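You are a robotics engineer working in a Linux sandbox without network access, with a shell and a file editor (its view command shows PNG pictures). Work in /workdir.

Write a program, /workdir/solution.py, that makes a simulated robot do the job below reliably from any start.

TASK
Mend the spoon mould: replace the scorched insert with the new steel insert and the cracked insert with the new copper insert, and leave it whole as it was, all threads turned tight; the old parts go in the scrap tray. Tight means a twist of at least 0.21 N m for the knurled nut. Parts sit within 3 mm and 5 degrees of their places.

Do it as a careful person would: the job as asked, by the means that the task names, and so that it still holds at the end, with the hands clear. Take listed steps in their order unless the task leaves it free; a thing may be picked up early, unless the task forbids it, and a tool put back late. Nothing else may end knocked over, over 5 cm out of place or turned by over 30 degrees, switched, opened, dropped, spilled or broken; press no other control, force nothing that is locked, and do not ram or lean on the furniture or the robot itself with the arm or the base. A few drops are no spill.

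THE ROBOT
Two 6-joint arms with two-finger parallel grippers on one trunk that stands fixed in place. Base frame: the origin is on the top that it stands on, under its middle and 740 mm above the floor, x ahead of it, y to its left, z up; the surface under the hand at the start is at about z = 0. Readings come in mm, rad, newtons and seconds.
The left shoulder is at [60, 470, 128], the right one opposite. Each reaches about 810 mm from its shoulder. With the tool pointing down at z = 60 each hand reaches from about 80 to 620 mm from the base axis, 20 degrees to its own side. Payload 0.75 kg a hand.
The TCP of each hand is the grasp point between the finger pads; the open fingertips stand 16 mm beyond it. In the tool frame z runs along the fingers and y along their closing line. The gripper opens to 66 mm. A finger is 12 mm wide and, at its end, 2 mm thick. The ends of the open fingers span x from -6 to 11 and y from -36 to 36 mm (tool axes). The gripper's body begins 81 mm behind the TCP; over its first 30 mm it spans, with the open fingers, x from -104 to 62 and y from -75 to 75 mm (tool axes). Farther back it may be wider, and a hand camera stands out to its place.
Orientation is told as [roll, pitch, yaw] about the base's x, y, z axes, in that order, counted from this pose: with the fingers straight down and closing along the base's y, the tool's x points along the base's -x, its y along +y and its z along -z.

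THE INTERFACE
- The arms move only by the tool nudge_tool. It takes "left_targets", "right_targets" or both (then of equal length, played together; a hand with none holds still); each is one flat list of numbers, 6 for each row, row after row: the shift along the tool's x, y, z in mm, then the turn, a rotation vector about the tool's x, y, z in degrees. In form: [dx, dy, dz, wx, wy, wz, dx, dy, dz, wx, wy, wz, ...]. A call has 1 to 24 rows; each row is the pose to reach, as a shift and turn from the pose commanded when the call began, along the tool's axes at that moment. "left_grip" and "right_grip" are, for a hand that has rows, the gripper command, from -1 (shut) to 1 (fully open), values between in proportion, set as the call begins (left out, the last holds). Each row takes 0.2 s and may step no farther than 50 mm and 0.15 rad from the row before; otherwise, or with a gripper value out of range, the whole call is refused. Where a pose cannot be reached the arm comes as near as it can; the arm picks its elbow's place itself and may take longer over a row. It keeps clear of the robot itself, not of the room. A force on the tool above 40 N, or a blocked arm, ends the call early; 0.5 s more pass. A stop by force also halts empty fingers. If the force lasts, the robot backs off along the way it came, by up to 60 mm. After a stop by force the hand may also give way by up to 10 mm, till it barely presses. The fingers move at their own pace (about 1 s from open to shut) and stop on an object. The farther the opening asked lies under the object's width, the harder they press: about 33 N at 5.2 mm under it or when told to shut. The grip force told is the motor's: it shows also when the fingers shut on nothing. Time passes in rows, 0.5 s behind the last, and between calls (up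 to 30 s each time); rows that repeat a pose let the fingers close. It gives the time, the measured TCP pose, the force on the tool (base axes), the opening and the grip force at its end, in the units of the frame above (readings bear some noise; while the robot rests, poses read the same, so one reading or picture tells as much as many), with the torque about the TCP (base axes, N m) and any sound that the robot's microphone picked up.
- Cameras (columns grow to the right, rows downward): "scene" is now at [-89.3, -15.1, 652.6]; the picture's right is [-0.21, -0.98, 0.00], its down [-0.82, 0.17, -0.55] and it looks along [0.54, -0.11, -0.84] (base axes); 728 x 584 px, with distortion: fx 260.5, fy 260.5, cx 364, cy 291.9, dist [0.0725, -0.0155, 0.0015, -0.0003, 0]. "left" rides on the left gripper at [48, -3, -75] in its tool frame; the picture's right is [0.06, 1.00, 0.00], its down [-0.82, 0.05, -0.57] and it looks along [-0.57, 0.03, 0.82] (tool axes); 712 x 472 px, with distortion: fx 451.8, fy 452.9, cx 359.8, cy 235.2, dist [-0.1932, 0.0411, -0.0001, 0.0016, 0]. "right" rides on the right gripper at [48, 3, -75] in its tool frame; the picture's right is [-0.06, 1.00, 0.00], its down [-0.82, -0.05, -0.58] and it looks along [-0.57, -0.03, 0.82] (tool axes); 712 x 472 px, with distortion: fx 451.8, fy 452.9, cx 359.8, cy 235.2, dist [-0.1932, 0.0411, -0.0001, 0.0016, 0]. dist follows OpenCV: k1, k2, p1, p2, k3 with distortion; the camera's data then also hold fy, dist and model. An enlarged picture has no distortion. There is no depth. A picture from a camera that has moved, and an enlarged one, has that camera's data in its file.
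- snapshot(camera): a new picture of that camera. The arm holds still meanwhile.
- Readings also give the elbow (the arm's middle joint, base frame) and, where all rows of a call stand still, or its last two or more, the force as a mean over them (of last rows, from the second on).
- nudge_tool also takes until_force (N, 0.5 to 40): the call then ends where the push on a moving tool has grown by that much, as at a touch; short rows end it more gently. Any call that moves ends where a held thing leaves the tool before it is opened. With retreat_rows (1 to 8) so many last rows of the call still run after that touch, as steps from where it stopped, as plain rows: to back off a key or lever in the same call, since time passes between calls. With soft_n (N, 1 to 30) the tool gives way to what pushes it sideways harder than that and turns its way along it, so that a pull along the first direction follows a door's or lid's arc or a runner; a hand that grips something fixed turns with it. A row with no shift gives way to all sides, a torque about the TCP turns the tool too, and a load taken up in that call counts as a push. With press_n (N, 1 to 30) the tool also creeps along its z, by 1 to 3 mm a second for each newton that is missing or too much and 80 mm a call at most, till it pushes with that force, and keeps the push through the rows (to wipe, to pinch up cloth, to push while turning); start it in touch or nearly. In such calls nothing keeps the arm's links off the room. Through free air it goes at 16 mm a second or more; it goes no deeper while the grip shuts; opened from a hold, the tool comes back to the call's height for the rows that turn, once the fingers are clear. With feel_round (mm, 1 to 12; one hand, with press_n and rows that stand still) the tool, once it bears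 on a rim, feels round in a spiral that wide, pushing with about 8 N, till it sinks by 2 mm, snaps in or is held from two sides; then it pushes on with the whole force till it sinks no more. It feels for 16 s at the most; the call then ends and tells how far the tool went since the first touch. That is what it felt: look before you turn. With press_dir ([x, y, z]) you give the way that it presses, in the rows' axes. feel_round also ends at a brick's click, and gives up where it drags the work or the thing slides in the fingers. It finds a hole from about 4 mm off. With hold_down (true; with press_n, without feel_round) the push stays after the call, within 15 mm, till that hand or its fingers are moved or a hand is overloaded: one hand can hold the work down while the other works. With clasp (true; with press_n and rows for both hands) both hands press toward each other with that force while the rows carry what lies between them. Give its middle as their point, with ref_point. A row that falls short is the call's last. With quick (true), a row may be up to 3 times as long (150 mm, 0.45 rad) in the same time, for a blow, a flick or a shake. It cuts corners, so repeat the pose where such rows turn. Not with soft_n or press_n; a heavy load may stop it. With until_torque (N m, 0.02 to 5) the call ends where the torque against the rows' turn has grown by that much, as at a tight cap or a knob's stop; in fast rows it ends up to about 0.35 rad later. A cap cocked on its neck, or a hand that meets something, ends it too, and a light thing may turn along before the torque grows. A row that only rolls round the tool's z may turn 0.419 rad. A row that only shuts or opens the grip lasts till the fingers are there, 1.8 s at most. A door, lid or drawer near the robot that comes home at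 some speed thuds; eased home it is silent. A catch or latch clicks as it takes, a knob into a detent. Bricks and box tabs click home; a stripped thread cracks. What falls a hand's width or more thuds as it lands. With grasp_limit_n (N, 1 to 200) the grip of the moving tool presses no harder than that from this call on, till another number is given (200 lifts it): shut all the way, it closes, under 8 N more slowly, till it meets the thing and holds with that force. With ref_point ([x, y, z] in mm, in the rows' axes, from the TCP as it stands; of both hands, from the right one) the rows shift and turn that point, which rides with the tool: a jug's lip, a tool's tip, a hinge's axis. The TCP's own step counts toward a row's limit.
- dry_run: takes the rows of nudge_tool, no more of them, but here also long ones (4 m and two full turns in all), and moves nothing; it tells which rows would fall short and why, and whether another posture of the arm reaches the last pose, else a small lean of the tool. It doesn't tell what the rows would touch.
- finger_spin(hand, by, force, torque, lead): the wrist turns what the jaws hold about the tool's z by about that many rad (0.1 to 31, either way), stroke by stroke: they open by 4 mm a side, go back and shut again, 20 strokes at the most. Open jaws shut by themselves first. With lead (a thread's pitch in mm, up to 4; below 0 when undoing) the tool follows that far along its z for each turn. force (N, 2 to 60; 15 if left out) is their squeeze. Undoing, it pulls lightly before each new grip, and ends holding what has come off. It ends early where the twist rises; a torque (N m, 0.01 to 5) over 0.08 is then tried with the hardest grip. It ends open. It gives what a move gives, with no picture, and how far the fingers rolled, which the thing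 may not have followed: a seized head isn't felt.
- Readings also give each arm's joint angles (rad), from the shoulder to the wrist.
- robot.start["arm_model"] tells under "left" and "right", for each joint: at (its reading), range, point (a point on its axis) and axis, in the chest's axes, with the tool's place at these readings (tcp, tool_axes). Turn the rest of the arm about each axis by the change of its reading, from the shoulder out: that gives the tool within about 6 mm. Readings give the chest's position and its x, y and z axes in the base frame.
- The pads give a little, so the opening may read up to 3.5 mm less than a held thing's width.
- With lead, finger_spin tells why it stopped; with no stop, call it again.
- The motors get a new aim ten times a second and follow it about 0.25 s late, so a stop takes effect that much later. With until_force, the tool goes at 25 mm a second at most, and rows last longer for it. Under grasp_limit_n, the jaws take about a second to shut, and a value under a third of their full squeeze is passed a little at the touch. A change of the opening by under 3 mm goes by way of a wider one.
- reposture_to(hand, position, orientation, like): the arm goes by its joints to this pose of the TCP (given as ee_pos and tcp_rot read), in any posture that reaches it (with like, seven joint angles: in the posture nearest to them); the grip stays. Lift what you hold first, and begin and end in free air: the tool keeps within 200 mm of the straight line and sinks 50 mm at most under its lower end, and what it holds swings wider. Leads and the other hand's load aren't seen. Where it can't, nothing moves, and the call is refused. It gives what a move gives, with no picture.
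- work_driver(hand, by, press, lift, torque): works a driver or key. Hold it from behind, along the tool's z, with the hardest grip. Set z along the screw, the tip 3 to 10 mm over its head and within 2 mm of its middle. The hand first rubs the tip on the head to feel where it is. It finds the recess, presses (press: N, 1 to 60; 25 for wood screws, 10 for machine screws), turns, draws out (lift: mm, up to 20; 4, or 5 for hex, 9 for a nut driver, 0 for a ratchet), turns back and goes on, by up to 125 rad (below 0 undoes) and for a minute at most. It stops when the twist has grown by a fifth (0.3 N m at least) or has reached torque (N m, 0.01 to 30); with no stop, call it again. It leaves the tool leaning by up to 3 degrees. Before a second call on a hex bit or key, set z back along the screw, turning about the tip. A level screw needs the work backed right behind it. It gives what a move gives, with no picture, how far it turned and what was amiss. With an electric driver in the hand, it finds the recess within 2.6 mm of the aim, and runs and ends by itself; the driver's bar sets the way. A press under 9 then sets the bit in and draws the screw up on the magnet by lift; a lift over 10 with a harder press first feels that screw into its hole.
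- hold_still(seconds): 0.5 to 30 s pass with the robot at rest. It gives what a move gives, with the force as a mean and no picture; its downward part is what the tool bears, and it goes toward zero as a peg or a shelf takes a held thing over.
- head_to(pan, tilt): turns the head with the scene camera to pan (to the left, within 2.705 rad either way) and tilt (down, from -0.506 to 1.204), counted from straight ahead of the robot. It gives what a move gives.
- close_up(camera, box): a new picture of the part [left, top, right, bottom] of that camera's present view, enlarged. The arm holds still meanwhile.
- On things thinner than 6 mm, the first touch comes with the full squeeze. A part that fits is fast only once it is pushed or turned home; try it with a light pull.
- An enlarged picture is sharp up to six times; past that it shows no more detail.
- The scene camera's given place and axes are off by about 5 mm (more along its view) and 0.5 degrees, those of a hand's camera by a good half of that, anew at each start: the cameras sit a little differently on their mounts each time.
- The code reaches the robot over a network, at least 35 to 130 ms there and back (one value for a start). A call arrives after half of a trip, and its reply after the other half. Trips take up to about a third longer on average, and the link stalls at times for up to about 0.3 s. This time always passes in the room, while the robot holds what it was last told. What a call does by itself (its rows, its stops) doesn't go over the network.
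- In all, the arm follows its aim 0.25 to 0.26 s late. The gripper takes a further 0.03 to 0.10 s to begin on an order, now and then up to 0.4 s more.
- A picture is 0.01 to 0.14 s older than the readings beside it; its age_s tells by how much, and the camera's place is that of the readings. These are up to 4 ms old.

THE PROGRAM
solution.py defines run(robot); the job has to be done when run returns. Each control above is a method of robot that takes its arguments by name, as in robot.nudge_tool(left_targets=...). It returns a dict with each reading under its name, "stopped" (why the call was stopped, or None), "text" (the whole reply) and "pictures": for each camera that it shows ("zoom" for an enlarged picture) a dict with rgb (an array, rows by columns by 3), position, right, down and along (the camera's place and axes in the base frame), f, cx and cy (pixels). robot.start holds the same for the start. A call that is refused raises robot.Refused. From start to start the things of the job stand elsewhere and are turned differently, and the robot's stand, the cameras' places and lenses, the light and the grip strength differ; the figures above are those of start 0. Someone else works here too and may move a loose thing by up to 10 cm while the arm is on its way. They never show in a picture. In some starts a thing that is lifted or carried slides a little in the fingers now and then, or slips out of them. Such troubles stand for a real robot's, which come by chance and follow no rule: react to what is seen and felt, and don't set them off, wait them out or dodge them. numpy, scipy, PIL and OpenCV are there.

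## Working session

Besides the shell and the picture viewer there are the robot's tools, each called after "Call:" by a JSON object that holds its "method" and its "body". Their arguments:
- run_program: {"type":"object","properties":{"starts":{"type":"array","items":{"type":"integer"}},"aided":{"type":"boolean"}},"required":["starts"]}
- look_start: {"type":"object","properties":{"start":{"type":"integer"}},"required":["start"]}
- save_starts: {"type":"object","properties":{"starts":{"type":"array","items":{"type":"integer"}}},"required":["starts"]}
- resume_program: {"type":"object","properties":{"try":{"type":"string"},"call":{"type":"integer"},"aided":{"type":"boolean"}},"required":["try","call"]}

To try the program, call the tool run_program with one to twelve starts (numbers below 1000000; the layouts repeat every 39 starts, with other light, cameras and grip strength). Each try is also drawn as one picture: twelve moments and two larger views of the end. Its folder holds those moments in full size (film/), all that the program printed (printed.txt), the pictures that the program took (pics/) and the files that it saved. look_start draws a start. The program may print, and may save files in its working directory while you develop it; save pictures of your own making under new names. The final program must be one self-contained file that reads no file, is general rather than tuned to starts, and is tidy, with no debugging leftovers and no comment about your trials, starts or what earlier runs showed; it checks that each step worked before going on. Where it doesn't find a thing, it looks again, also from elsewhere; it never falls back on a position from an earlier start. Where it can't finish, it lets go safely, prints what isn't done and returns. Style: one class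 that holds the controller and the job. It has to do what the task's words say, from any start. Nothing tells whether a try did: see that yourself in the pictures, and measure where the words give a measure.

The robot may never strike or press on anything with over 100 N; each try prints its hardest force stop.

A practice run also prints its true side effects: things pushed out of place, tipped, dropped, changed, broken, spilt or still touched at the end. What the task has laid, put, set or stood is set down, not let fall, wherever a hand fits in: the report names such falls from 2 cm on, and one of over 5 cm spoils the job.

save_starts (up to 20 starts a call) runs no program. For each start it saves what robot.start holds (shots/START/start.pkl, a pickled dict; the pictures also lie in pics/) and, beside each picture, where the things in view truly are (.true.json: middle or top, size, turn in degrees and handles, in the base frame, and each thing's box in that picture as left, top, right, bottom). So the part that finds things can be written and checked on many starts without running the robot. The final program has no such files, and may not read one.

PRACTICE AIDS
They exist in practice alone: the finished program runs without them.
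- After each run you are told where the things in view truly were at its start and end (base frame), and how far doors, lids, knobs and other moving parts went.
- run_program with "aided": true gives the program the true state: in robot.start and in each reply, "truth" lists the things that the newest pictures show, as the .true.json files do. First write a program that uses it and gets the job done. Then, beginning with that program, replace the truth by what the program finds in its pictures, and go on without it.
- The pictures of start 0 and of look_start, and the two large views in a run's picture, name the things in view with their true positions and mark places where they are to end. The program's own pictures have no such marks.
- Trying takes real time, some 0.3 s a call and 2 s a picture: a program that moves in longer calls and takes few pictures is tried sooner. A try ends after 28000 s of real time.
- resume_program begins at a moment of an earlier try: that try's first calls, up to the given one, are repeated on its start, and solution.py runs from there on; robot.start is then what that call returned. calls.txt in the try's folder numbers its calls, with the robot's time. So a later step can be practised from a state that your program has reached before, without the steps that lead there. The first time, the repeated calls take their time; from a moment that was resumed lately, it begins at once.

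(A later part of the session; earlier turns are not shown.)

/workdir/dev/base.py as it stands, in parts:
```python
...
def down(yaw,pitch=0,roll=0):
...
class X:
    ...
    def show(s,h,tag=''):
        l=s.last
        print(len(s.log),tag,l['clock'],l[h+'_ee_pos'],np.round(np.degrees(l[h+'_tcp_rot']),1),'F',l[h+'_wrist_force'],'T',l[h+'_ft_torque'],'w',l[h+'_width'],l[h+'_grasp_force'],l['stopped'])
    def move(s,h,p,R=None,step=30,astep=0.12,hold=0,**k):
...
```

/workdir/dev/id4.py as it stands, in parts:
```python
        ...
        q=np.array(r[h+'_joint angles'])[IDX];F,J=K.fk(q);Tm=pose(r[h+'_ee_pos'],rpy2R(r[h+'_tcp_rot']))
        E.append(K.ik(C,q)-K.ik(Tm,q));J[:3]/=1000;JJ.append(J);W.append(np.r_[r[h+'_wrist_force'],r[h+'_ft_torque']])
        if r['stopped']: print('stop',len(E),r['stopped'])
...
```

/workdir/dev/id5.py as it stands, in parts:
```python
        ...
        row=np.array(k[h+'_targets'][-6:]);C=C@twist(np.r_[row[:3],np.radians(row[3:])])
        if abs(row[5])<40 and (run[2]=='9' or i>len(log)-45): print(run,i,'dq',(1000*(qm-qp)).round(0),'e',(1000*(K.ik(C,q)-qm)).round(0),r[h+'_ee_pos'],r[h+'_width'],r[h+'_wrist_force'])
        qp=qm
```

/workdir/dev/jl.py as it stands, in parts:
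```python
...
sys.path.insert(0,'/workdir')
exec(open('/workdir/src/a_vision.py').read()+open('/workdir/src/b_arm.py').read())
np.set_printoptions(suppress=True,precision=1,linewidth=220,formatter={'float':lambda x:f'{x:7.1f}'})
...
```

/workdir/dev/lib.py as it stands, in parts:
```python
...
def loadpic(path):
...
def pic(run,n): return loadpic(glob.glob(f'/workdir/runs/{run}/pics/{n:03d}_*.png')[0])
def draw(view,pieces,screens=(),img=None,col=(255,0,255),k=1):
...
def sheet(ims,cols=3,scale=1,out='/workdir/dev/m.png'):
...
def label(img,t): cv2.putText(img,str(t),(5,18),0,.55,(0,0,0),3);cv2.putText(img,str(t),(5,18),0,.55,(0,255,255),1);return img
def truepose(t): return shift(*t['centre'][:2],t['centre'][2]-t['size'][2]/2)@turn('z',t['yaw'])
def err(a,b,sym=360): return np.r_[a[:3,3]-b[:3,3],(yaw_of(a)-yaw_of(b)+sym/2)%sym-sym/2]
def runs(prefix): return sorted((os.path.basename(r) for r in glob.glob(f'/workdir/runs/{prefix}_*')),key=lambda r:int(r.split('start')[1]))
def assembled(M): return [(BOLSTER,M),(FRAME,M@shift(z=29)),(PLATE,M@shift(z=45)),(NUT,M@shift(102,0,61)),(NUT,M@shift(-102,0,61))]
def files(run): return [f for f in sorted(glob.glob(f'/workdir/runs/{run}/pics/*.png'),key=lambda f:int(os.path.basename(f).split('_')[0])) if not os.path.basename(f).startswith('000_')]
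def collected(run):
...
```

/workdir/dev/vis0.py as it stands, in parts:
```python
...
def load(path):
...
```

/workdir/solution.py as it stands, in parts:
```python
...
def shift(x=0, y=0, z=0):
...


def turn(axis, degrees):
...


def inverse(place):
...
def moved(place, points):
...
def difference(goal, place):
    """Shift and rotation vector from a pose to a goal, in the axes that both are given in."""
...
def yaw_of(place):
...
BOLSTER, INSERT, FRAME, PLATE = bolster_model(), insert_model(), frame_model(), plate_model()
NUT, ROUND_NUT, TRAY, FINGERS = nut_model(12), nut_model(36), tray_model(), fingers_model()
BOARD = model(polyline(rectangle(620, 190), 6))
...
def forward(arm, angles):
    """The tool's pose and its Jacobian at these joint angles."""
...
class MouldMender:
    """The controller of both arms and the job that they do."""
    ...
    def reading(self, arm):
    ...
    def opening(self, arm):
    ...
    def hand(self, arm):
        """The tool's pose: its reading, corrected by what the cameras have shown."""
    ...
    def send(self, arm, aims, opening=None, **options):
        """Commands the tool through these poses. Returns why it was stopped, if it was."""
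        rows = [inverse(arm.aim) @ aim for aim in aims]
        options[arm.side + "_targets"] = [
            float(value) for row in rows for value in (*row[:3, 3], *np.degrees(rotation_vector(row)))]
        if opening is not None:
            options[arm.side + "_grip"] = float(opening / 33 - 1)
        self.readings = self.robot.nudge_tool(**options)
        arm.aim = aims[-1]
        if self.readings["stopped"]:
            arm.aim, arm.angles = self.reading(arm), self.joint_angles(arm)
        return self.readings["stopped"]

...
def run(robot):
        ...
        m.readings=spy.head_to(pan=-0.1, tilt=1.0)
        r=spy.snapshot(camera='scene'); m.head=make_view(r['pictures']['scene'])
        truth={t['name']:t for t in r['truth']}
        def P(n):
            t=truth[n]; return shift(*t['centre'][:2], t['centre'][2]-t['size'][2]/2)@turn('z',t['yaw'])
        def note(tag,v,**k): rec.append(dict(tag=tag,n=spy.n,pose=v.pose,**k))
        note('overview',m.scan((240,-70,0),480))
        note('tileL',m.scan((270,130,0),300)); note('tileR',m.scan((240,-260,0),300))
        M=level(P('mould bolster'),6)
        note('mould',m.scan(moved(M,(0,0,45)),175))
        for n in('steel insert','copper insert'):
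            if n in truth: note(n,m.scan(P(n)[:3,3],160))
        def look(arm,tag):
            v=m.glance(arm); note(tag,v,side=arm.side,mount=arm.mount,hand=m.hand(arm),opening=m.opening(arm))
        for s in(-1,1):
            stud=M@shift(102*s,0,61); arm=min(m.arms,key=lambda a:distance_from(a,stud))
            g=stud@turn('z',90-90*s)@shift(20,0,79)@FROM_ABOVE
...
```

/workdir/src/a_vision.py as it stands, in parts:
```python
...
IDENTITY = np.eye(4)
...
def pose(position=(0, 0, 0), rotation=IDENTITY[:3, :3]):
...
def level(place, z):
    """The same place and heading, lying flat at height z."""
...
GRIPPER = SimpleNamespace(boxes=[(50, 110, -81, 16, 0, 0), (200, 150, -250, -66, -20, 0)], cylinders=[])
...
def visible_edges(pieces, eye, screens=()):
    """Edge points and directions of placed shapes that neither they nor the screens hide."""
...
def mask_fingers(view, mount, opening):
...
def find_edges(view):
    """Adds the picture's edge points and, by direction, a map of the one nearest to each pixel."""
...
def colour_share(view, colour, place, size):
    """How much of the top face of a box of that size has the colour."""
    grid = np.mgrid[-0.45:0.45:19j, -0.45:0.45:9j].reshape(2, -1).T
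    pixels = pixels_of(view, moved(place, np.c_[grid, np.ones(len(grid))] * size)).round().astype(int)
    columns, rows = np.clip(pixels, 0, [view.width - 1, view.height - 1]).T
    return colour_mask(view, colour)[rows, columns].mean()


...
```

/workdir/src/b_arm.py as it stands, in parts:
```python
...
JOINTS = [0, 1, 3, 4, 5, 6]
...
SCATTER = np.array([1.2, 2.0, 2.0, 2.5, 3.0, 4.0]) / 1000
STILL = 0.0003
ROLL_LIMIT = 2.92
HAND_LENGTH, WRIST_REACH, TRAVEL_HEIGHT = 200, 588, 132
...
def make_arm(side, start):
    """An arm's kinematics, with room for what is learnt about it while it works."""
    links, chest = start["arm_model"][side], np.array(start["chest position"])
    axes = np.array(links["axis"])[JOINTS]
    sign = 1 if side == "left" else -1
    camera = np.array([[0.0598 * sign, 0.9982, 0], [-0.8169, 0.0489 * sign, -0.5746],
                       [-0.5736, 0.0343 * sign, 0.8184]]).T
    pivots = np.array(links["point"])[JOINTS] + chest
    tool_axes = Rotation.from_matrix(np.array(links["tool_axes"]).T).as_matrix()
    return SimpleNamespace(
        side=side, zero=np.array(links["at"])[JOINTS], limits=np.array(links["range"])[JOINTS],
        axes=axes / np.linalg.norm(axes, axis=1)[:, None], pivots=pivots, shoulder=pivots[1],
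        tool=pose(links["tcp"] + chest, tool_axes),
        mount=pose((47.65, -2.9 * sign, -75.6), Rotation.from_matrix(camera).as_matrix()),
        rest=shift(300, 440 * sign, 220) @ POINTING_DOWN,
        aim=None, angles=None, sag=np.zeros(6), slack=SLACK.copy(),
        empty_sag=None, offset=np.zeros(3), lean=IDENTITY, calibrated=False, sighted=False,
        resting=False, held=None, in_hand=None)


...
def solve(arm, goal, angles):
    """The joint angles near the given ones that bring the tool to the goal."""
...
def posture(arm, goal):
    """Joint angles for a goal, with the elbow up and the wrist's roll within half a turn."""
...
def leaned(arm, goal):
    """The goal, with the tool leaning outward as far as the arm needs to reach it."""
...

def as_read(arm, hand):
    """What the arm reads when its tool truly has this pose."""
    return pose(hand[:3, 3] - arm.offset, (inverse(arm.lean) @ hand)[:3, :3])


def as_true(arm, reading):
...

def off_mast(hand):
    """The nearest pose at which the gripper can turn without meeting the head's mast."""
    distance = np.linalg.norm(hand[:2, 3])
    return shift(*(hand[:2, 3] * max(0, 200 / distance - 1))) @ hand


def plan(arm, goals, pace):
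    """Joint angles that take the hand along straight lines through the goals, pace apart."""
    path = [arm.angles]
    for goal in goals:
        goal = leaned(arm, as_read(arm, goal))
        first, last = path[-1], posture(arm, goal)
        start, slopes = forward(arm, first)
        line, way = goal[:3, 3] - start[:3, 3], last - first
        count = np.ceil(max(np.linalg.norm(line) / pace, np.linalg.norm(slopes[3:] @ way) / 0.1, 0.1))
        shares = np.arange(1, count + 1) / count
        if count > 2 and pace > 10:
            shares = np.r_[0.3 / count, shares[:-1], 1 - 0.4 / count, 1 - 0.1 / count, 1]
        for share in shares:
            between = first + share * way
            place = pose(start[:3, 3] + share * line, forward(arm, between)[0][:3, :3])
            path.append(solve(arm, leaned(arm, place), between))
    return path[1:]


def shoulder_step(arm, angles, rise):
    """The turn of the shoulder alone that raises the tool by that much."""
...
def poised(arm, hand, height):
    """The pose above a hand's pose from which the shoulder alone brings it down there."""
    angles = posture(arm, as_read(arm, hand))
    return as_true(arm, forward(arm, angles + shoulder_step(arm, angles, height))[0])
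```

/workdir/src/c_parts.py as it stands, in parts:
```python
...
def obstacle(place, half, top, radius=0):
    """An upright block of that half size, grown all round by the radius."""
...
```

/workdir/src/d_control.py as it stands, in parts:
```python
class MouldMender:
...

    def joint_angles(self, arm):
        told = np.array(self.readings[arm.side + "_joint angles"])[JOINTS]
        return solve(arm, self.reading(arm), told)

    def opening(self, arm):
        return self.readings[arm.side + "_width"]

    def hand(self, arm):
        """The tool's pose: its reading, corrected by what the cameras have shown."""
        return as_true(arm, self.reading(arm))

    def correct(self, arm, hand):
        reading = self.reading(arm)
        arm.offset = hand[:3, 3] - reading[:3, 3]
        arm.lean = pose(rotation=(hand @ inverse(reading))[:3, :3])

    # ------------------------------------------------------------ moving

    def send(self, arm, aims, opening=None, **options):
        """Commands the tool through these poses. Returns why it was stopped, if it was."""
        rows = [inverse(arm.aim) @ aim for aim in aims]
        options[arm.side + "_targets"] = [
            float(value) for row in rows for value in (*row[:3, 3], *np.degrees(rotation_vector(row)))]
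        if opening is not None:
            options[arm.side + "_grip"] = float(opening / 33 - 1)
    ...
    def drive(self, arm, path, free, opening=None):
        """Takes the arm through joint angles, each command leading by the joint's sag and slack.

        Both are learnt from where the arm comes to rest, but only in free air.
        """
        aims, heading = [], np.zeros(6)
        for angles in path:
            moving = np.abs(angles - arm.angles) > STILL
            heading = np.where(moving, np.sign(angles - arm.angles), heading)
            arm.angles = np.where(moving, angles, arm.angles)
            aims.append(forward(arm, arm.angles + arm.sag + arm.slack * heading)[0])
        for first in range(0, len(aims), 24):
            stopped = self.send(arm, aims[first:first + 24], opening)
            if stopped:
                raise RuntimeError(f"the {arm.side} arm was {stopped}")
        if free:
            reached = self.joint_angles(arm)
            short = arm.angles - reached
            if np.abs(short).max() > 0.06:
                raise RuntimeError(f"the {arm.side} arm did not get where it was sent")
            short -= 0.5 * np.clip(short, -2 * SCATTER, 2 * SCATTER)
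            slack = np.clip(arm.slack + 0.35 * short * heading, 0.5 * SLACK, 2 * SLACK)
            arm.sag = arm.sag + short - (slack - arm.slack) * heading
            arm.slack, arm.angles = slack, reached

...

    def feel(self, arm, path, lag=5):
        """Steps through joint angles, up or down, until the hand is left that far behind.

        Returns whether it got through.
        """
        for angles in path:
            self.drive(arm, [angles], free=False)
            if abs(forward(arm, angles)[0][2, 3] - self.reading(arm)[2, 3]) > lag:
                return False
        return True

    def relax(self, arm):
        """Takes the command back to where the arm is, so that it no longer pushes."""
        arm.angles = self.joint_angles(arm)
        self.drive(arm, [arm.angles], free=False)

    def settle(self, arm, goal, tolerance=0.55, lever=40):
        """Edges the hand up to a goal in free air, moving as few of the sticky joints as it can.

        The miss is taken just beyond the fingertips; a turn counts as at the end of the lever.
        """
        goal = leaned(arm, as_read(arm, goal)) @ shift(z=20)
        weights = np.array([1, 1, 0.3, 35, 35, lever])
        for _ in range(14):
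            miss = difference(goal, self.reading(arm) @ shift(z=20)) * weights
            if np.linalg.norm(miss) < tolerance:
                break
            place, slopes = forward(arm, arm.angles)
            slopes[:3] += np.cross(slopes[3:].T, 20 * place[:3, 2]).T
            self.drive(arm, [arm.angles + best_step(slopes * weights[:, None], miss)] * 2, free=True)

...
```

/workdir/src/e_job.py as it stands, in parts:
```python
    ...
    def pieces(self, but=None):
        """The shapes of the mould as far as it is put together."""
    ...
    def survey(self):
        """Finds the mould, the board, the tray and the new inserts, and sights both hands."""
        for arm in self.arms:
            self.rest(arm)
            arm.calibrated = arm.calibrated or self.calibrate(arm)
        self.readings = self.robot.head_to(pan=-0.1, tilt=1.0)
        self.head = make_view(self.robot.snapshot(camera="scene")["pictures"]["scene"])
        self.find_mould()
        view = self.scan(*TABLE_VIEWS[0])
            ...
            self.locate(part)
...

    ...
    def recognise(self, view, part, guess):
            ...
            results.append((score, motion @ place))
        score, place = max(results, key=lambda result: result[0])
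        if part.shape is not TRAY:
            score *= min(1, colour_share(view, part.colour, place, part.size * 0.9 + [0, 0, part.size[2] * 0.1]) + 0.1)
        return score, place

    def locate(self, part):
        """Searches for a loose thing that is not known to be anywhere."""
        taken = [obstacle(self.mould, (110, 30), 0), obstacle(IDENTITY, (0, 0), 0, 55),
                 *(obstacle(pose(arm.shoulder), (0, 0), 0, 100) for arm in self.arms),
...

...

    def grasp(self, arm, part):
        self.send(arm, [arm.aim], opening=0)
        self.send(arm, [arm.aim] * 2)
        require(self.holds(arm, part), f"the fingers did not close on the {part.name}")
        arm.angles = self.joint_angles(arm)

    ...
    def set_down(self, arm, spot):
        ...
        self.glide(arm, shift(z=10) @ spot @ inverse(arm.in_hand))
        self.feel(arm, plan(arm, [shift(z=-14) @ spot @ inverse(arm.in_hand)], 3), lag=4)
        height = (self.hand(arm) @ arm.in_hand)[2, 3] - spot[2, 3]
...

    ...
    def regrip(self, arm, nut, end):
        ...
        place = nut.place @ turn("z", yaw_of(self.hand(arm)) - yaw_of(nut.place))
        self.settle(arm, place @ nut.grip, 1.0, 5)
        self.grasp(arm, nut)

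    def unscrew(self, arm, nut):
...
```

```bash
cd /workdir && python - <<'EOF'
e=open('src/e_job.py').read()
e=e.replace('''    def grasp(self, arm, part):
        self.send(arm, [arm.aim], opening=0)
        self.send(arm, [arm.aim] * 2)
''','''    def grasp(self, arm, part, opening=0):
        self.send(arm, [arm.aim], opening)
''').replace('''        self.settle(arm, place @ nut.grip, 1.0, 5)
        self.grasp(arm, nut)
''','''        self.settle(arm, place @ nut.grip, 1.0, 5)
        self.grasp(arm, nut, 25)
''')
open('src/e_job.py','w').write(e)
EOF
cat > dev/suffix.py <<'EOF'


# ======================================================== dev only
import pickle, time, io, base64, traceback, zlib
np.set_printoptions(suppress=True, precision=1, linewidth=200, sign=' ')
SHAPES=dict(BOLSTER=BOLSTER,INSERT=INSERT,FRAME=FRAME,PLATE=PLATE,NUT=NUT,TRAY=TRAY,FINGERS=FINGERS,BOARD=BOARD,GRIPPER=GRIPPER)
def sname(o):
    for k,v in SHAPES.items():
        if o is v: return k
class P(pickle.Pickler):
    def persistent_id(s,o): return sname(o)
class U(pickle.Unpickler):
    def persistent_load(s,k): return SHAPES[k]
class Spy:
    def __init__(s, robot): s.robot=robot; s.start=robot.start; s.Refused=robot.Refused; s.n=0; s.pics=0; s.log=[]; s.truth=[]
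    def __getattr__(s, name):
        f=getattr(s.robot,name)
        def g(**k):
            r=f(**k); s.n+=1; s.pics+=len(r.get('pictures') or ())
            if r.get('pictures') and r.get('truth'): s.truth=r['truth']
            s.log.append((name,k,{a:b for a,b in r.items() if a not in('pictures',)}))
            if r.get('stopped'): LOG('STOPPED',r['stopped'])
            snd=[l for l in r['text'].split('\n') if 'sound' in l.lower() or 'heard' in l.lower()]
            if snd: LOG('SOUND',snd)
            return r
        return g
FITS=[]; D=None; T0=time.time()
def LOG(*a):
    with open('log.txt','a') as f: print('%4d %5.0f p%d'%(D.robot.n,D.readings['clock'],D.robot.pics),*a,file=f)
_fit=fit
def fit(view,pieces,pivot,spread,screens=(),tries=2000):
    m,s=_fit(view,pieces,pivot,spread,screens,tries)
    FITS.append(dict(pic=getattr(view,'index',-1),pose=view.pose,pieces=[(sname(a),b) for a,b in pieces],screens=[(sname(a),b) for a,b in screens],motion=m,score=s,pivot=pivot,spread=spread,tries=tries,opening=getattr(view,'opening',None),mount=getattr(view,'mount',None)))
    return m,s
def six(A): return '%s %s'%(A[:3,3],np.degrees(Rotation.from_matrix(A[:3,:3]).as_euler('xyz')))
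class Dev(MouldMender):
    tm=None
    def true_of(s,part):
        T=s.robot.truth
        for t in T:
            if t['name']=='mould bolster': s.tm=shift(*t['centre'][:2],6)@turn('z',t['yaw'])
        if s.tm is None or s.mould is None: return ''
        c=[t for t in T if t['name']==('knurled nut' if part.shape is NUT else part.name)]
        if not c: return ''
        here=(inverse(s.mould)@(part.place if not any(a.held is part for a in s.arms) else [s.hand(a)@a.in_hand for a in s.arms if a.held is part][0]))[:3,3]
        ps=[(moved(inverse(s.tm),[*t['centre'][:2],t['foot_top_z'][0]]),t) for t in c]
        p,t=min(ps,key=lambda q:np.linalg.norm(q[0]-here))
        return 'TRUE %s yaw %d tilt %s'%(p,(t['yaw']-yaw_of(s.tm)+180)%360-180,t.get('tilt'))
    def rel(s,place): return six(inverse(s.mould)@place)
    def glance(s,arm):
        v=super().glance(arm); v.index=s.robot.pics; v.opening=s.opening(arm); v.mount=arm.mount; return v
    def scan(s,c,r):
        v=super().scan(c,r); v.index=s.robot.pics; return v
    def sight(s,arm):
        before=s.hand(arm); n=len(FITS)
        try: return super().sight(arm)
        finally:
            d=difference(s.hand(arm),before)
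            LOG(' sight',arm.side,['%.2f'%f['score'] for f in FITS[n:]],'fix',d[:3],np.degrees(d[3:]),*(('held',s.rel(s.hand(arm)@arm.in_hand),s.true_of(arm.held)) if arm.held else ()))
    def check_grip(s,arm,view):
        n=len(FITS); part=arm.held
        try: return super().check_grip(arm,view)
        finally: LOG(' grip',['%.2f'%f['score'] for f in FITS[n:]],six(arm.in_hand@part.grip),'w',s.opening(arm),'at',s.rel(s.hand(arm)@arm.in_hand),s.true_of(part))
    def observe(s,arm,part,near):
        try: return super().observe(arm,part,near)
        finally: LOG(' observe',part.name,'%.2f'%FITS[-1]['score'],s.rel(part.place),s.true_of(part))
    def locate(s,part):
        try: return super().locate(part)
        finally: LOG(' locate',part.name,['%.2f'%f['score'] for f in FITS[-4:]],*((s.rel(part.place),s.true_of(part)) if part.place is not None else ()))
    def feel(s,arm,path,lag=5):
        n=s.robot.n; z=s.reading(arm)[2,3]; r=super().feel(arm,path,lag)
        LOG(' feel',r,'plan',np.array([forward(arm,a)[0][2,3]-z for a in path[:s.robot.n-n]]),'got',np.array([c[2][arm.side+'_ee_pos'][2]-z for c in s.robot.log[n:]]),'F',s.readings[arm.side+'_wrist_force'])
        return r
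    def settle(s,arm,goal,tolerance=0.55,lever=40):
        n=s.robot.n; d0=difference(goal,s.hand(arm)); super().settle(arm,goal,tolerance,lever); d=difference(goal,s.hand(arm))
        LOG(' settle',s.robot.n-n,d0[:3],'->',d[:3],np.degrees(d[3:]),'sag',arm.sag*1000)
    def travel(s,arm,goal,opening=None):
        super().travel(arm,goal,opening); LOG(' travel',arm.side,goal[:3,3],'miss',difference(goal,s.hand(arm))[:3])
    def roll(s,arm,end,*a,**k):
        r=super().roll(arm,end,*a,**k); LOG(' roll',end,'q %.3f'%arm.angles[5],'w',s.opening(arm),s.readings[arm.side+'_grasp_force'],'z %.1f'%s.hand(arm)[2,3],'T',s.readings[arm.side+'_ft_torque'][2],r or ''); return r
    def save(s):
        st={k:v for k,v in s.__dict__.items() if k not in('robot','readings')}
        if st['head'] is not None: st['head']=SimpleNamespace(**{k:v for k,v in vars(st['head']).items() if k not in('rgb','masked')})
        b=io.BytesIO(); P(b).dump(st); return b.getvalue()
    def steps(s): return super().steps()[FIRST:LAST]
    def attempt(s,name,step,part):
        k=[n for n,_,_ in MouldMender.steps(s)].index(name)
        last=max([i+1 for i,c in enumerate(s.robot.log) if c[0]=='nudge_tool'],default=0)
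        open('ck_%02d_%d.pkl'%(k,last+BASE),'wb').write(s.save())
        LOG('=====',k,name,'real %.0f'%(time.time()-T0))
        return super().attempt(name,step,part)
def run(robot):
    global D
    D=Dev.__new__(Dev); D.robot=Spy(robot); D.readings=robot.start
    if STATE: D.__dict__.update(U(io.BytesIO(zlib.decompress(base64.b64decode(STATE)))).load())
    else: D.__init__(D.robot)
    try: (EXPERIMENT or Dev.mend)(D)
    except Exception as e:
        LOG(traceback.format_exc()); print('FAILED',repr(e)[:150])
    finally:
        print('calls',D.robot.n,'clock',D.readings['clock'],'real %.0f'%(time.time()-T0))
        pickle.dump(dict(log=D.robot.log,fits=FITS),open('log.pkl','wb'))
EXPERIMENT=None
EOF
cat > dev/build.py <<'EOF'
"""build.py final | dev [last] [exp] | resume RUN STEP [last] [exp]"""
import sys,glob,base64,zlib,os
src=''.join(open(f).read() for f in sorted(glob.glob('/workdir/src/[a-z]_*.py')))
a=sys.argv[1:]
if a[0]!='final':
    first,state,base=0,'',0
    if a[0]=='resume':
        first=int(a[2]); f=glob.glob(f'/workdir/runs/{a[1]}/ck_{first:02d}_*.pkl')[0]
        state=base64.b64encode(zlib.compress(open(f,'rb').read())).decode(); base=int(f[:-4].split('_')[-1]); print('try',a[1],'call',base); a=a[2:]
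    src+=open('/workdir/dev/suffix.py').read()+f'FIRST,LAST,BASE,STATE={first},{int(a[1]) if len(a)>1 else 99},{base},{state!r}\n'
    if len(a)>2: src+=open(a[2]).read()
compile(src,'solution.py','exec'); open('/workdir/solution.py','w').write(src)
EOF
cat > dev/show.py <<'EOF'
"""show.py RUN cols scale pic[:k] ...  overlays of the fits made on those pictures"""
exec(open('/workdir/dev/lib.py').read())
run=sys.argv[1]; F=files(run); d=pickle.load(open(f'/workdir/runs/{run}/log.pkl','rb')); ims=[]
if not os.path.exists(f'/workdir/runs/{run}/ck_00_0.pkl'): F=F[1:]
for a in sys.argv[4:]:
    n=int(a); v=loadpic(F[n-1]); img=None; t=''
    fs=[f for f in d['fits'] if f['pic']==n][-3:]
    for f,col in zip(fs,((255,0,255),(0,255,255),(0,0,255))):
        v.pose=f['pose']; img=draw(v,[(globals()[s],f['motion']@p) for s,p in f['pieces']],[(globals()[s],p) for s,p in f['screens']],img,col); t+=' %.2f'%f['score']
    ims.append(label(img if img is not None else v.rgb[:,:,::-1].copy(),a+t))
sheet(ims,int(sys.argv[2]),float(sys.argv[3]))
EOF
python dev/build.py dev 2 && wc solution.py
```

```text
 1478  8381 72458 solution.py
```

Call:
{"method": "run_program", "body": {"starts": [6,19], "aided": true}}

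```text
start 6: the program ran to its end; ended at 27 s after 25 calls; force stops 0; side effects: none; picture: runs/015_start6/film.png
truly, at the start (base frame, mm): mould bolster middle [267.0, -149.0, 45.0], turned -90.0 degrees; steel insert middle [295.0, 53.0, 17.0], turned 159.0 degrees; copper insert middle [344.0, 149.0, 17.0], turned 114.0 degrees; retainer frame middle [267.0, -149.0, 43.0], turned -90.0 degrees; sprue plate middle [267.0, -149.0, 63.0], turned -90.0 degrees; knurled nut middle [267.0, -47.0, 75.0], turned -90.0 degrees; knurled nut middle [268.0, -251.0, 75.0], turned -90.0 degrees; mould scrap top [306.0, -376.0, 10.0], turned -89.0 degrees; scrap tray middle [306.0, -376.0, 21.0], turned -89.0 degrees; red spoon case middle [367.0, 350.0, 10.0], turned 178.0 degrees; mould leaflet middle [550.0, -245.0, 133.0], turned -82.0 degrees; yellow spoon case middle [488.0, 310.0, 10.0], turned -174.0 degrees; green spoon case middle [627.0, 410.0, 10.0], turned 172.0 degrees; blue t-shirt middle [331.0, -700.0, 22.0], its own corners (two of the hem, then the upper outer ends) [[491.0, -810.0, 40.0], [221.0, -801.0, 34.0], [174.0, -678.0, 20.0], [469.0, -654.0, 36.0]], the middle of its top edge [297.0, -576.0, 44.0], 23% lying open; laundry basket middle [335.0, -700.0, 25.0], turned -90.0 degrees; service board middle [303.0, -141.0, 3.0], turned -89.0 degrees
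truly, at the end (base frame, mm): mould bolster middle [267.0, -149.0, 45.0], turned -90.0 degrees; steel insert middle [295.0, 53.0, 17.0], turned 159.0 degrees; copper insert middle [344.0, 149.0, 17.0], turned 114.0 degrees; retainer frame middle [267.0, -149.0, 43.0], turned -90.0 degrees; sprue plate middle [267.0, -149.0, 63.0], turned -90.0 degrees; knurled nut middle [267.0, -47.0, 75.0], turned -90.0 degrees; knurled nut middle [268.0, -251.0, 75.0], turned -90.0 degrees; mould scrap top [306.0, -376.0, 10.0], turned -89.0 degrees; scrap tray middle [306.0, -376.0, 21.0], turned -89.0 degrees; service board middle [303.0, -141.0, 3.0], turned -89.0 degrees; red spoon case middle [367.0, 350.0, 10.0], turned 178.0 degrees; mould leaflet middle [550.0, -245.0, 133.0], turned -82.0 degrees; yellow spoon case middle [488.0, 310.0, 10.0], turned -174.0 degrees; green spoon case middle [627.0, 410.0, 10.0], turned 172.0 degrees; laundry basket middle [335.0, -700.0, 25.0], turned -90.0 degrees; blue t-shirt middle [331.0, -700.0, 22.0], its own corners (two of the hem, then the upper outer ends) [[491.0, -810.0, 40.0], [221.0, -801.0, 34.0], [174.0, -678.0, 20.0], [469.0, -654.0, 36.0]], the middle of its top edge [297.0, -576.0, 44.0], 23% lying open
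The mould is mended.
calls 25 clock 26.9 real 73

start 19: the program ran to its end; ended at 62 s after 49 calls; force stops 0; side effects: none; picture: runs/015_start19/film.png
truly, at the start (base frame, mm): mould bolster middle [306.0, -72.0, 45.0], turned -97.0 degrees; steel insert middle [128.0, -156.0, 11.0], turned -6.0 degrees; copper insert middle [408.0, 150.0, 17.0], turned -147.0 degrees; retainer frame middle [306.0, -72.0, 43.0], turned -97.0 degrees; sprue plate middle [306.0, -72.0, 63.0], turned -97.0 degrees; knurled nut middle [319.0, 29.0, 75.0], turned -97.0 degrees; knurled nut middle [292.0, -173.0, 75.0], turned -97.0 degrees; mould scrap top [304.0, -348.0, 10.0], turned -90.0 degrees; service board middle [306.0, -113.0, 3.0], turned -90.0 degrees; scrap tray middle [304.0, -348.0, 21.0], turned -90.0 degrees; mould leaflet middle [537.0, -144.0, 133.0], turned -86.0 degrees; red spoon case middle [367.0, 350.0, 10.0], turned 178.0 degrees; yellow spoon case middle [488.0, 310.0, 10.0], turned -174.0 degrees
truly, at the end (base frame, mm): mould bolster middle [306.0, -72.0, 45.0], turned -97.0 degrees; steel insert middle [-8.0, -282.0, 11.0], turned -93.0 degrees; copper insert middle [408.0, 150.0, 17.0], turned -147.0 degrees; retainer frame middle [306.0, -72.0, 43.0], turned -97.0 degrees; sprue plate middle [306.0, -72.0, 63.0], turned -97.0 degrees; knurled nut middle [319.0, 29.0, 75.0], turned -97.0 degrees; knurled nut middle [292.0, -173.0, 75.0], turned -97.0 degrees; mould scrap top [304.0, -348.0, 10.0], turned -90.0 degrees; red spoon case middle [367.0, 350.0, 10.0], turned 178.0 degrees; yellow spoon case middle [488.0, 310.0, 10.0], turned -174.0 degrees; scrap tray middle [304.0, -348.0, 21.0], turned -90.0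 degrees; service board middle [306.0, -113.0, 3.0], turned -90.0 degrees; green spoon case middle [627.0, 410.0, 10.0], turned 172.0 degrees
The mould is mended.
calls 49 clock 61.8 real 131
```

```bash
cd /workdir && cat runs/015_start19/log.txt | cut -c1-210; head -12 runs/015_start6/log.txt | cut -c1-200
```

```text
   0     0 p0 ===== 0 finding the things real 0
   1     4 p0  travel left [ 300.  440.  220.] miss [ 0.2 -1.8  0.8]
   3     7 p1  travel right [ 300. -440.  220.] miss [ 0.6  0.7 -0.7]
  13     8 p10  locate scrap tray ['0.23', '0.84', '0.55', '0.61'] [278.1  36.9  -2.1] [  -1.5   -1.  -172.4] TRUE [ 274.2   31.7    0. ] yaw 7 tilt 0
  17     8 p14  locate steel insert ['0.66', '0.64', '0.55', '0.58'] [ 106.8 -166.9   -5.2] [ 0.8 -1.1 91.7] TRUE [ 105.1 -166.4   -6. ] yaw 91 tilt 0
  20     8 p17  locate copper insert ['0.84', '0.71', '0.70', '0.83'] [-235.    74.6   -3.2] [ -3.6  -5.8 -49.5] TRUE [-232.8   74.2   -6. ] yaw -50 tilt 8
  21    21 p17  travel left [ 326.9   62.   146.3] miss [ 4.5  2.1  1.3]
  22    21 p18  sight left ['0.85'] fix [ 4.1  9.5  4.2] [ 0.3  3.   4.6]
  23    26 p18  travel left [ 300.  440.  220.] miss [-0.   0.1 -0.9]
  24    30 p18  travel right [ 295.2 -201.3  146.3] miss [ 0.5  0.5  3.3]
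  25    30 p19  sight right ['0.87'] fix [  0.6  10.    2.1] [ 3.7  0.5  0.2]
  25    30 p19 ===== 1 making room real 74
  26    38 p19  travel right [ 144.8 -157.9   87. ] miss [ 0.2  0.6  0.6]
  27    38 p20  observe steel insert 0.81 [ 104.1 -157.6   -4.8] [ 0.4 -1.9 91.9] TRUE [ 105.1 -166.4   -6. ] yaw 91 tilt 0
  29    40 p21  observe steel insert 0.74 [ 104.  -158.3   -4.9] [ 0.6 -1.8 92.4] TRUE [ 105.1 -166.4   -6. ] yaw 91 tilt 0
  30    41 p21  settle 1 [-1.4  0.3 -5.1] -> [ 0.1  0.3  0.1] [ 0.8 -0.2 -0.2] sag [-1.5 -2.5 -1.5 10.3 -2.  -6.6]
  31    42 p21  settle 0 [-0.6 -0.3 -0.4] -> [-0.6 -0.3 -0.4] [ 0.  -0.2 -0. ] sag [ 0.6 -2.7 -0.6  9.  -3.  -4.6]
  35    46 p21  feel True plan [  6.  12.  18.] got [  0.5   5.3  11.4] F [0.7, -0.3, -12.5]
  36    46 p22  grip ['0.76'] [-2.8 -0.1 -0.9] [-0.  -0.6  0. ] w 33.7 at [ 108.3 -159.8    6.5] [-0.5 -1.4 92.2] TRUE [ 109.2 -166.9    5. ] yaw 91 tilt 1
  38    53 p22  travel right [   9.9 -279.8   50.2] miss [-0.9  1.   1.9]
  39    53 p23  grip ['0.67'] [-2.8 -0.1 -0.6] [-0.3 -1.  -0.2] w 33.7 at [ 245.6 -272.7   16.8] [ 0.   0.3  7.4] TRUE [ 249.7 -285.7   14. ] yaw 6 tilt 3
  45    58 p23  feel False plan [ -2.9  -5.8  -8.6 -11.5 -14.4] got [-3.4 -5.9 -7.5 -7.9 -9. ] F [0.7, -9.5, 35.4]
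  49    62 p24  observe steel insert 0.73 [ 241.2 -271.    -4.7] [ 2.9  3.1  5.7] TRUE [ 246.7 -286.1   -6. ] yaw 4 tilt 0
   0     0 p0 ===== 0 finding the things real 0
   1     2 p0  travel left [ 300.  440.  220.] miss [-0.2 -0.4 -0.7]
   3     4 p1  travel right [ 300. -440.  220.] miss [ 0.3  0.1  0. ]
  13     6 p10  locate scrap tray ['0.34', '0.84', '0.59', '0.67'] [227.6  38.7  -0.9] [  -0.2    0.  -179.1] TRUE [ 227.   39.    0.] yaw 1 tilt 0
  17     6 p14  locate steel insert ['0.94', '0.94', '0.87', '0.87'] [  6.9 -22.5  -1.3] [ -6.2   0.6 179.7] TRUE [-202.   28.    0.] yaw -111 tilt 0
  20     6 p17  locate copper insert ['0.88', '0.77', '0.77', '0.89'] [-298.8   79.7   -1.4] [  -1.1   -0.3 -156.1] TRUE [-298.   77.    0.] yaw -156 tilt 0
  21    18 p17  travel left [270.1 -15.4 146.3] miss [ 0.9 -0.3  9.8]
  22    18 p18  sight left ['0.86'] fix [  6.4  13.3   7.9] [ 0.1  6.2  0.9]
  23    22 p18  travel left [ 300.  440.  220.] miss [ 1.   2.  -2.7]
  24    27 p18  travel right [ 271.9 -280.6  146.3] miss [-0.5  1.1  2.4]
  25    27 p19  sight right ['0.90'] fix [ 9.   0.5 -0.9] [-3.6 -3.   2.3]
  25    27 p19 ===== 1 making room real 71
```

```bash
cd /workdir && cat > dev/t8.py <<'EOF'
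exec(open('/workdir/dev/lib.py').read())
def hv(r):
    v=loadpic(r['file']); v.pose=r['pose']; mask_fingers(v,r['mount'],r['opening']); return find_edges(v)
ALL=[];E=[]
for run in runs('014'):
    T,R=collected(run); M=level(truepose(T['mould bolster']),6); st=pickle.load(open(f'/workdir/runs/{run}/log.pkl','rb'))['start']
    A={s:make_arm(s,st) for s in('left','right')}; dq={}
    for s in (-1,1):
        r=R[f'nut{s}']; v=hv(r); arm=A[r['side']]
        mo,sc=fit(v,assembled(M),pose(r['hand'][:3,3]),(6,6,6,3,3,3),tries=20000)
        H=inverse(mo)@r['hand']; q=posture(arm,r['hand']); d=solve(arm,H,q)-q; ALL.append(d); dq[r['side']]=(d,H,r['hand'])
        print(run,r['side'][0],np.degrees(d))
    for n in ('steel insert','copper insert'):
        r=R['hand '+n]
        if r['side'] not in dq: continue
        v=hv(r); P=truepose(T[n]); arm=A[r['side']]; d,H,H0=dq[r['side']]
        mo,sc=fit(v,[(INSERT,P)],P@shift(z=12),(7,7,5,5,5,4),tries=8000)
        rel=inverse(r['hand'])@mo@P
        Hj=forward(arm,posture(arm,r['hand'])+d)[0]; Hb=pose(r['hand'][:3,3]+H[:3,3]-H0[:3,3],(H@inverse(H0)@r['hand'])[:3,:3])
        E.append((err(Hj@rel,P),err(Hb@rel,P))); print('      joint',E[-1][0],' base',E[-1][1])
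print(np.degrees(np.sqrt((np.array(ALL)**2).mean(0))),np.sqrt((np.array(E)**2).mean(0)))
EOF
python dev/t8.py
```

```text
014_start1 r [-0.  -0.9  1.4  1.6 -2.   4.4]
014_start1 r [ 0.3 -0.4  0.1  1.2 -0.9  4.8]
014_start2 l [ 0.9  0.9 -1.2 -3.3  1.3  2.9]
014_start2 r [-1.4  0.9 -1.3  0.9  3.3 -6.5]
      joint [-2.2 -2.8  1.9  0.1]  base [-2.7  1.   1.4  0.7]
      joint [ 1.4 -1.1  1.5 -0.4]  base [ 2.3 -3.2  0.3  0.5]
014_start3 r [ 0.5  2.3 -3.8 -2.9  3.   0.5]
014_start3 r [ 1.   1.4 -1.7 -3.5  1.8  1. ]
      joint [0.5 4.2 1.7 0.4]  base [-2.  -0.9  0.9 -0.1]
014_start4 l [ 0.6  0.9 -1.2 -1.9  1.4 -0.3]
014_start4 r [-0.4 -0.1 -0.   1.5  0.1  0.6]
      joint [0.8 0.7 1.6 0.3]  base [0.6 0.9 0.9 0.8]
      joint [0.8 0.7 1.2 0.6]  base [1.  2.3 1.2 0.8]
014_start5 r [-0.6 -0.7  0.6  1.5 -0.1 -0.5]
014_start5 r [-0.7  0.1 -0.5  1.1  0.8 -0.7]
014_start7 r [-0.3  0.5 -1.1 -0.9  1.6 -1.1]
014_start7 r [-0.1  0.9 -1.  -1.4  1.9 -0.9]
      joint [-0.1 -1.2 -4.6 -0.4]  base [ 0.7  0.2 -1.8 -0.3]
014_start8 l [ 0.2  0.1 -0.5  0.9 -0.  -2.1]
014_start8 r [ 0.7 -0.7  0.6 -0.2 -1.6  2.2]
      joint [ 0.4 -1.8  1.2 -0.4]  base [-2.6 -0.9  1.1 -0.6]
      joint [ 2.2 -3.8  1.5 -0.3]  base [ 6.3 -3.8  1.4 -0.3]
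014_start9 l [-0.4  0.7 -1.3  0.   1.9  0.3]
014_start9 r [ 0.9 -0.2  0.4 -0.4 -1.4  2.3]
      joint [ 1.2 -3.3  1.2 -0.2]  base [ 1.  -0.6 -0.1 -0.2]
      joint [0.5 0.3 1.7 0.2]  base [1.4 1.4 1.3 0.2]
014_start10 r [-0.9  0.1 -0.7  1.2  1.2  1. ]
014_start10 r [-0.4  0.3 -0.7  0.6  1.4  1.4]
      joint [ 0.8  0.9 -1.7 -0.6]  base [-0.8  2.5 -0.8 -0.6]
014_start13 r [-0.5 -2.1  3.6  2.6 -3.3  1.6]
014_start13 r [-0.5 -0.8  0.8  2.6 -1.3  1.5]
014_start17 l [-1.3 -0.3 -0.1  2.9  0.8 -3.4]
014_start17 r [ 1.2 -0.7  0.7 -0.4 -2.   1.1]
      joint [-0.1  1.1  1.6 -0.4]  base [-0.2  1.9  1.7 -0.9]
      joint [-2.   0.3  1.2 -0.4]  base [-2.7  3.5  1.1 -1.1]
014_start19 l [-1.4 -0.1 -0.6  2.5  2.5  2.9]
014_start19 r [-0.2 -1.1  1.   2.9 -2.3 -1.1]
      joint [ 4.7 -5.   0.7  0.6]  base [9.7 0.3 1.9 1.1]
      joint [-2.2  1.4  0.8  0.9]  base [-0.8  3.4  1.1  0.4]
[0.7 0.9 1.4 1.9 1.8 2.4] [[1.8 2.4 1.8 0.5]
 [3.4 2.2 1.2 0.6]]
```

```bash
cd /workdir && python dev/show.py 015_start19 3 0.75 6 7 8 9 10 22 && python - <<'EOF'
import pickle,numpy as np
d=pickle.load(open('/workdir/runs/015_start19/log.pkl','rb'))
print([(f['pic'],f['pieces'][0][0][:4],round(float(f['score']),2)) for f in d['fits'] if f['pic']<=10])
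for c in d['log'][39:46]: print(c[0],c[2].get('right_ee_pos'),c[2].get('right_wrist_force'))
EOF
```

```text
[(-1, 'FING', 0.96), (-1, 'FING', 0.95), (5, 'BOLS', 0.82), (6, 'BOAR', 0.77), (6, 'BOAR', 0.69), (6, 'BOAR', 0.63), (7, 'TRAY', 0.72), (7, 'TRAY', 0.61), (7, 'TRAY', 0.6), (7, 'TRAY', 0.48), (7, 'TRAY', 0.47), (7, 'TRAY', 0.43), (7, 'TRAY', 0.35), (7, 'TRAY', 0.42), (7, 'TRAY', 0.36), (7, 'TRAY', 0.23), (8, 'TRAY', 0.84), (9, 'TRAY', 0.55), (10, 'TRAY', 0.61)]
nudge_tool [10.2, -290.3, 32.3] [1.5, 0.4, 2.5]
nudge_tool [10.2, -290.5, 28.9] [-2.6, 1.1, 2.8]
nudge_tool [10.3, -290.4, 26.4] [-0.8, -0.5, 5.4]
nudge_tool [9.8, -289.2, 24.8] [-1.1, -1.7, 13.6]
nudge_tool [9.7, -289.1, 24.4] [-0.3, -5.2, 22.5]
nudge_tool [9.5, -288.6, 23.3] [0.7, -9.5, 35.4]
nudge_tool [9.2, -288.5, 23.3] [-1.6, 2.1, 4.3]
```

View /workdir/dev/m.png

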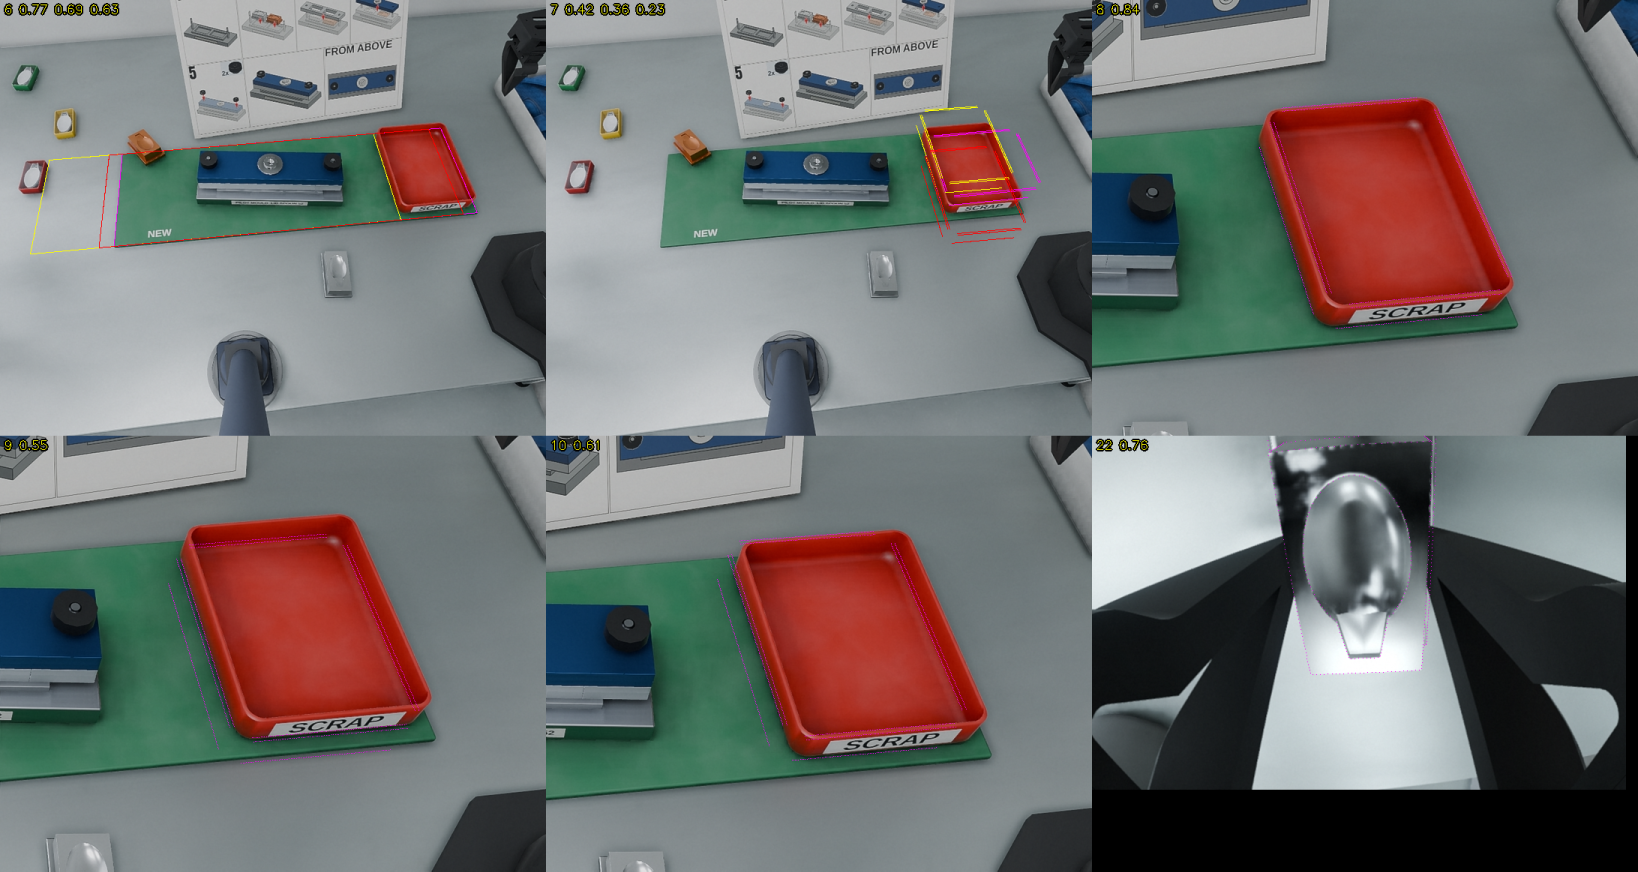

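```bash
cd /workdir && python - <<'EOF'
b=open('src/b_arm.py').read()
old=b[b.index('def as_read('):b.index('def off_mast(')]
b=b.replace(old,'''def hand_at(arm, angles):
    return shift(*arm.offset) @ forward(arm, angles)[0]


def in_reach(arm, hand):
    """A pose of the hand in the arm's own terms, leaning if it has to."""
    return leaned(arm, shift(*-arm.offset) @ hand)


''')
b=b.replace("goal = leaned(arm, as_read(arm, goal))","goal = in_reach(arm, goal)")
b=b.replace('''    angles = posture(arm, as_read(arm, hand))
    return as_true(arm, forward(arm, angles + shoulder_step(arm, angles, height))[0])''','''    angles = posture(arm, in_reach(arm, hand))
    return hand_at(arm, angles + shoulder_step(arm, angles, height))''')
b=b.replace("offset=np.zeros(3), lean=IDENTITY,","bias=np.zeros(6), offset=np.zeros(3),")
b=b.replace('''STILL = 0.0003
''','''DOUBT = np.r_[np.radians([0.6, 0.5, 0.6, 1.8, 1.5, 2.4]), 4, 4, 1.5]
STILL = 0.0003
''')
open('src/b_arm.py','w').write(b)
d=open('src/d_control.py').read()
old=d[d.index('    def joint_angles(self'):d.index('    # ------------------------------------------------------------ moving')]
d=d.replace(old,'''    def joint_angles(self, arm):
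        """The angles that go with the tool's reading, corrected by what the cameras have shown."""
        told = np.array(self.readings[arm.side + "_joint angles"])[JOINTS]
        return solve(arm, self.reading(arm), told) + arm.bias

    def hand(self, arm):
        return hand_at(arm, self.joint_angles(arm))

    def opening(self, arm):
        return self.readings[arm.side + "_width"]

    def correct(self, arm, hand):
        """Shares the error of the hand's pose out among the joints and the arm's stand."""
        for _ in range(3):
            slopes = np.hstack([forward(arm, self.joint_angles(arm))[1], np.eye(6)[:, :3]])
            step = DOUBT * np.linalg.lstsq(slopes * DOUBT, difference(hand, self.hand(arm)), rcond=None)[0]
            arm.bias, arm.angles, arm.offset = arm.bias + step[:6], arm.angles + step[:6], arm.offset + step[6:]

''')
d=d.replace("forward(arm, arm.angles + arm.sag + arm.slack * heading)","forward(arm, arm.angles - arm.bias + arm.sag + arm.slack * heading)")
old=d[d.index('    def feel(self'):d.index('    def relax(self')]
d=d.replace(old,'''    def feel(self, arm, path, lag=5, push=12):
        """Steps through joint angles, up or down. Returns whether it got through.

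        It stops where the hand lags that far behind, or has begun to press down that much harder.
        """
        lightest = np.inf
        for angles in path:
            self.drive(arm, [angles], free=False)
            behind = abs(hand_at(arm, angles)[2, 3] - self.hand(arm)[2, 3])
            force = self.readings[arm.side + "_wrist_force"][2]
            if behind > lag or behind > 2 and force > lightest + push:
                return False
            lightest = min(lightest, max(force, 0))
        return True

''')
d=d.replace('''        goal = leaned(arm, as_read(arm, goal)) @ shift(z=20)
''','''        goal = in_reach(arm, goal) @ shift(z=20)
''').replace('''            miss = difference(goal, self.reading(arm) @ shift(z=20)) * weights
            if np.linalg.norm(miss) < tolerance:
                break
            place, slopes = forward(arm, arm.angles)
''','''            arm.angles = self.joint_angles(arm)
            place, slopes = forward(arm, arm.angles)
            miss = difference(goal, place @ shift(z=20)) * weights
            if np.linalg.norm(miss) < tolerance:
                break
''')
open('src/d_control.py','w').write(d)
e=open('src/e_job.py').read()
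old=e[e.index('        score, place = max(results, key'):e.index('    def locate(self')]
e=e.replace(old,'''        score, place = max(results, key=lambda result: result[0])
        edges = [len(visible_edges([(part.shape, place)], view.pose[:3, 3], screens)[0])
                 for screens in (self.pieces(part), ())]
        coloured = 1 if part.shape is TRAY else colour_share(view, part.colour, place, part.size)
        return score * min(1, edges[0] / edges[1] + 0.4) * min(1, coloured + 0.1), place

''')
e=e.replace("obstacle(self.mould, (110, 30), 0), obstacle(IDENTITY","obstacle(self.mould, (125, 45), 0), obstacle(IDENTITY")
e=e.replace("plan(arm, [shift(z=-14) @ spot @ inverse(arm.in_hand)], 3), lag=4)","plan(arm, [shift(z=-14) @ spot @ inverse(arm.in_hand)], 3), push=8)")
open('src/e_job.py','w').write(e)
a=open('src/a_vision.py').read()
a=a.replace('''    """How much of the top face of a box of that size has the colour."""
    grid = np.mgrid[-0.45:0.45:19j, -0.45:0.45:9j]''','''    """How much of the middle of the top face of a box of that size has the colour."""
    grid = np.mgrid[-0.38:0.38:19j, -0.34:0.34:9j]''')
open('src/a_vision.py','w').write(a)
s=open('dev/suffix.py').read()
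old=s[s.index('    def feel(s'):s.index('    def settle(s')]
s=s.replace(old,'''    def feel(s,arm,path,*a,**k):
        n=s.robot.n; z=s.hand(arm)[2,3]; z0=s.reading(arm)[2,3]; r=super().feel(arm,path,*a,**k)
        LOG(' feel',r,'plan',np.array([hand_at(arm,a)[2,3]-z for a in path[:s.robot.n-n]]),'got',np.array([c[2][arm.side+'_ee_pos'][2]-z0 for c in s.robot.log[n:]]),'F',np.array([c[2][arm.side+'_wrist_force'][2] for c in s.robot.log[n:]]).round().astype(int))
        return r
''')
open('dev/suffix.py','w').write(s)
EOF
python dev/build.py dev 15
```

```text
(no output)
```

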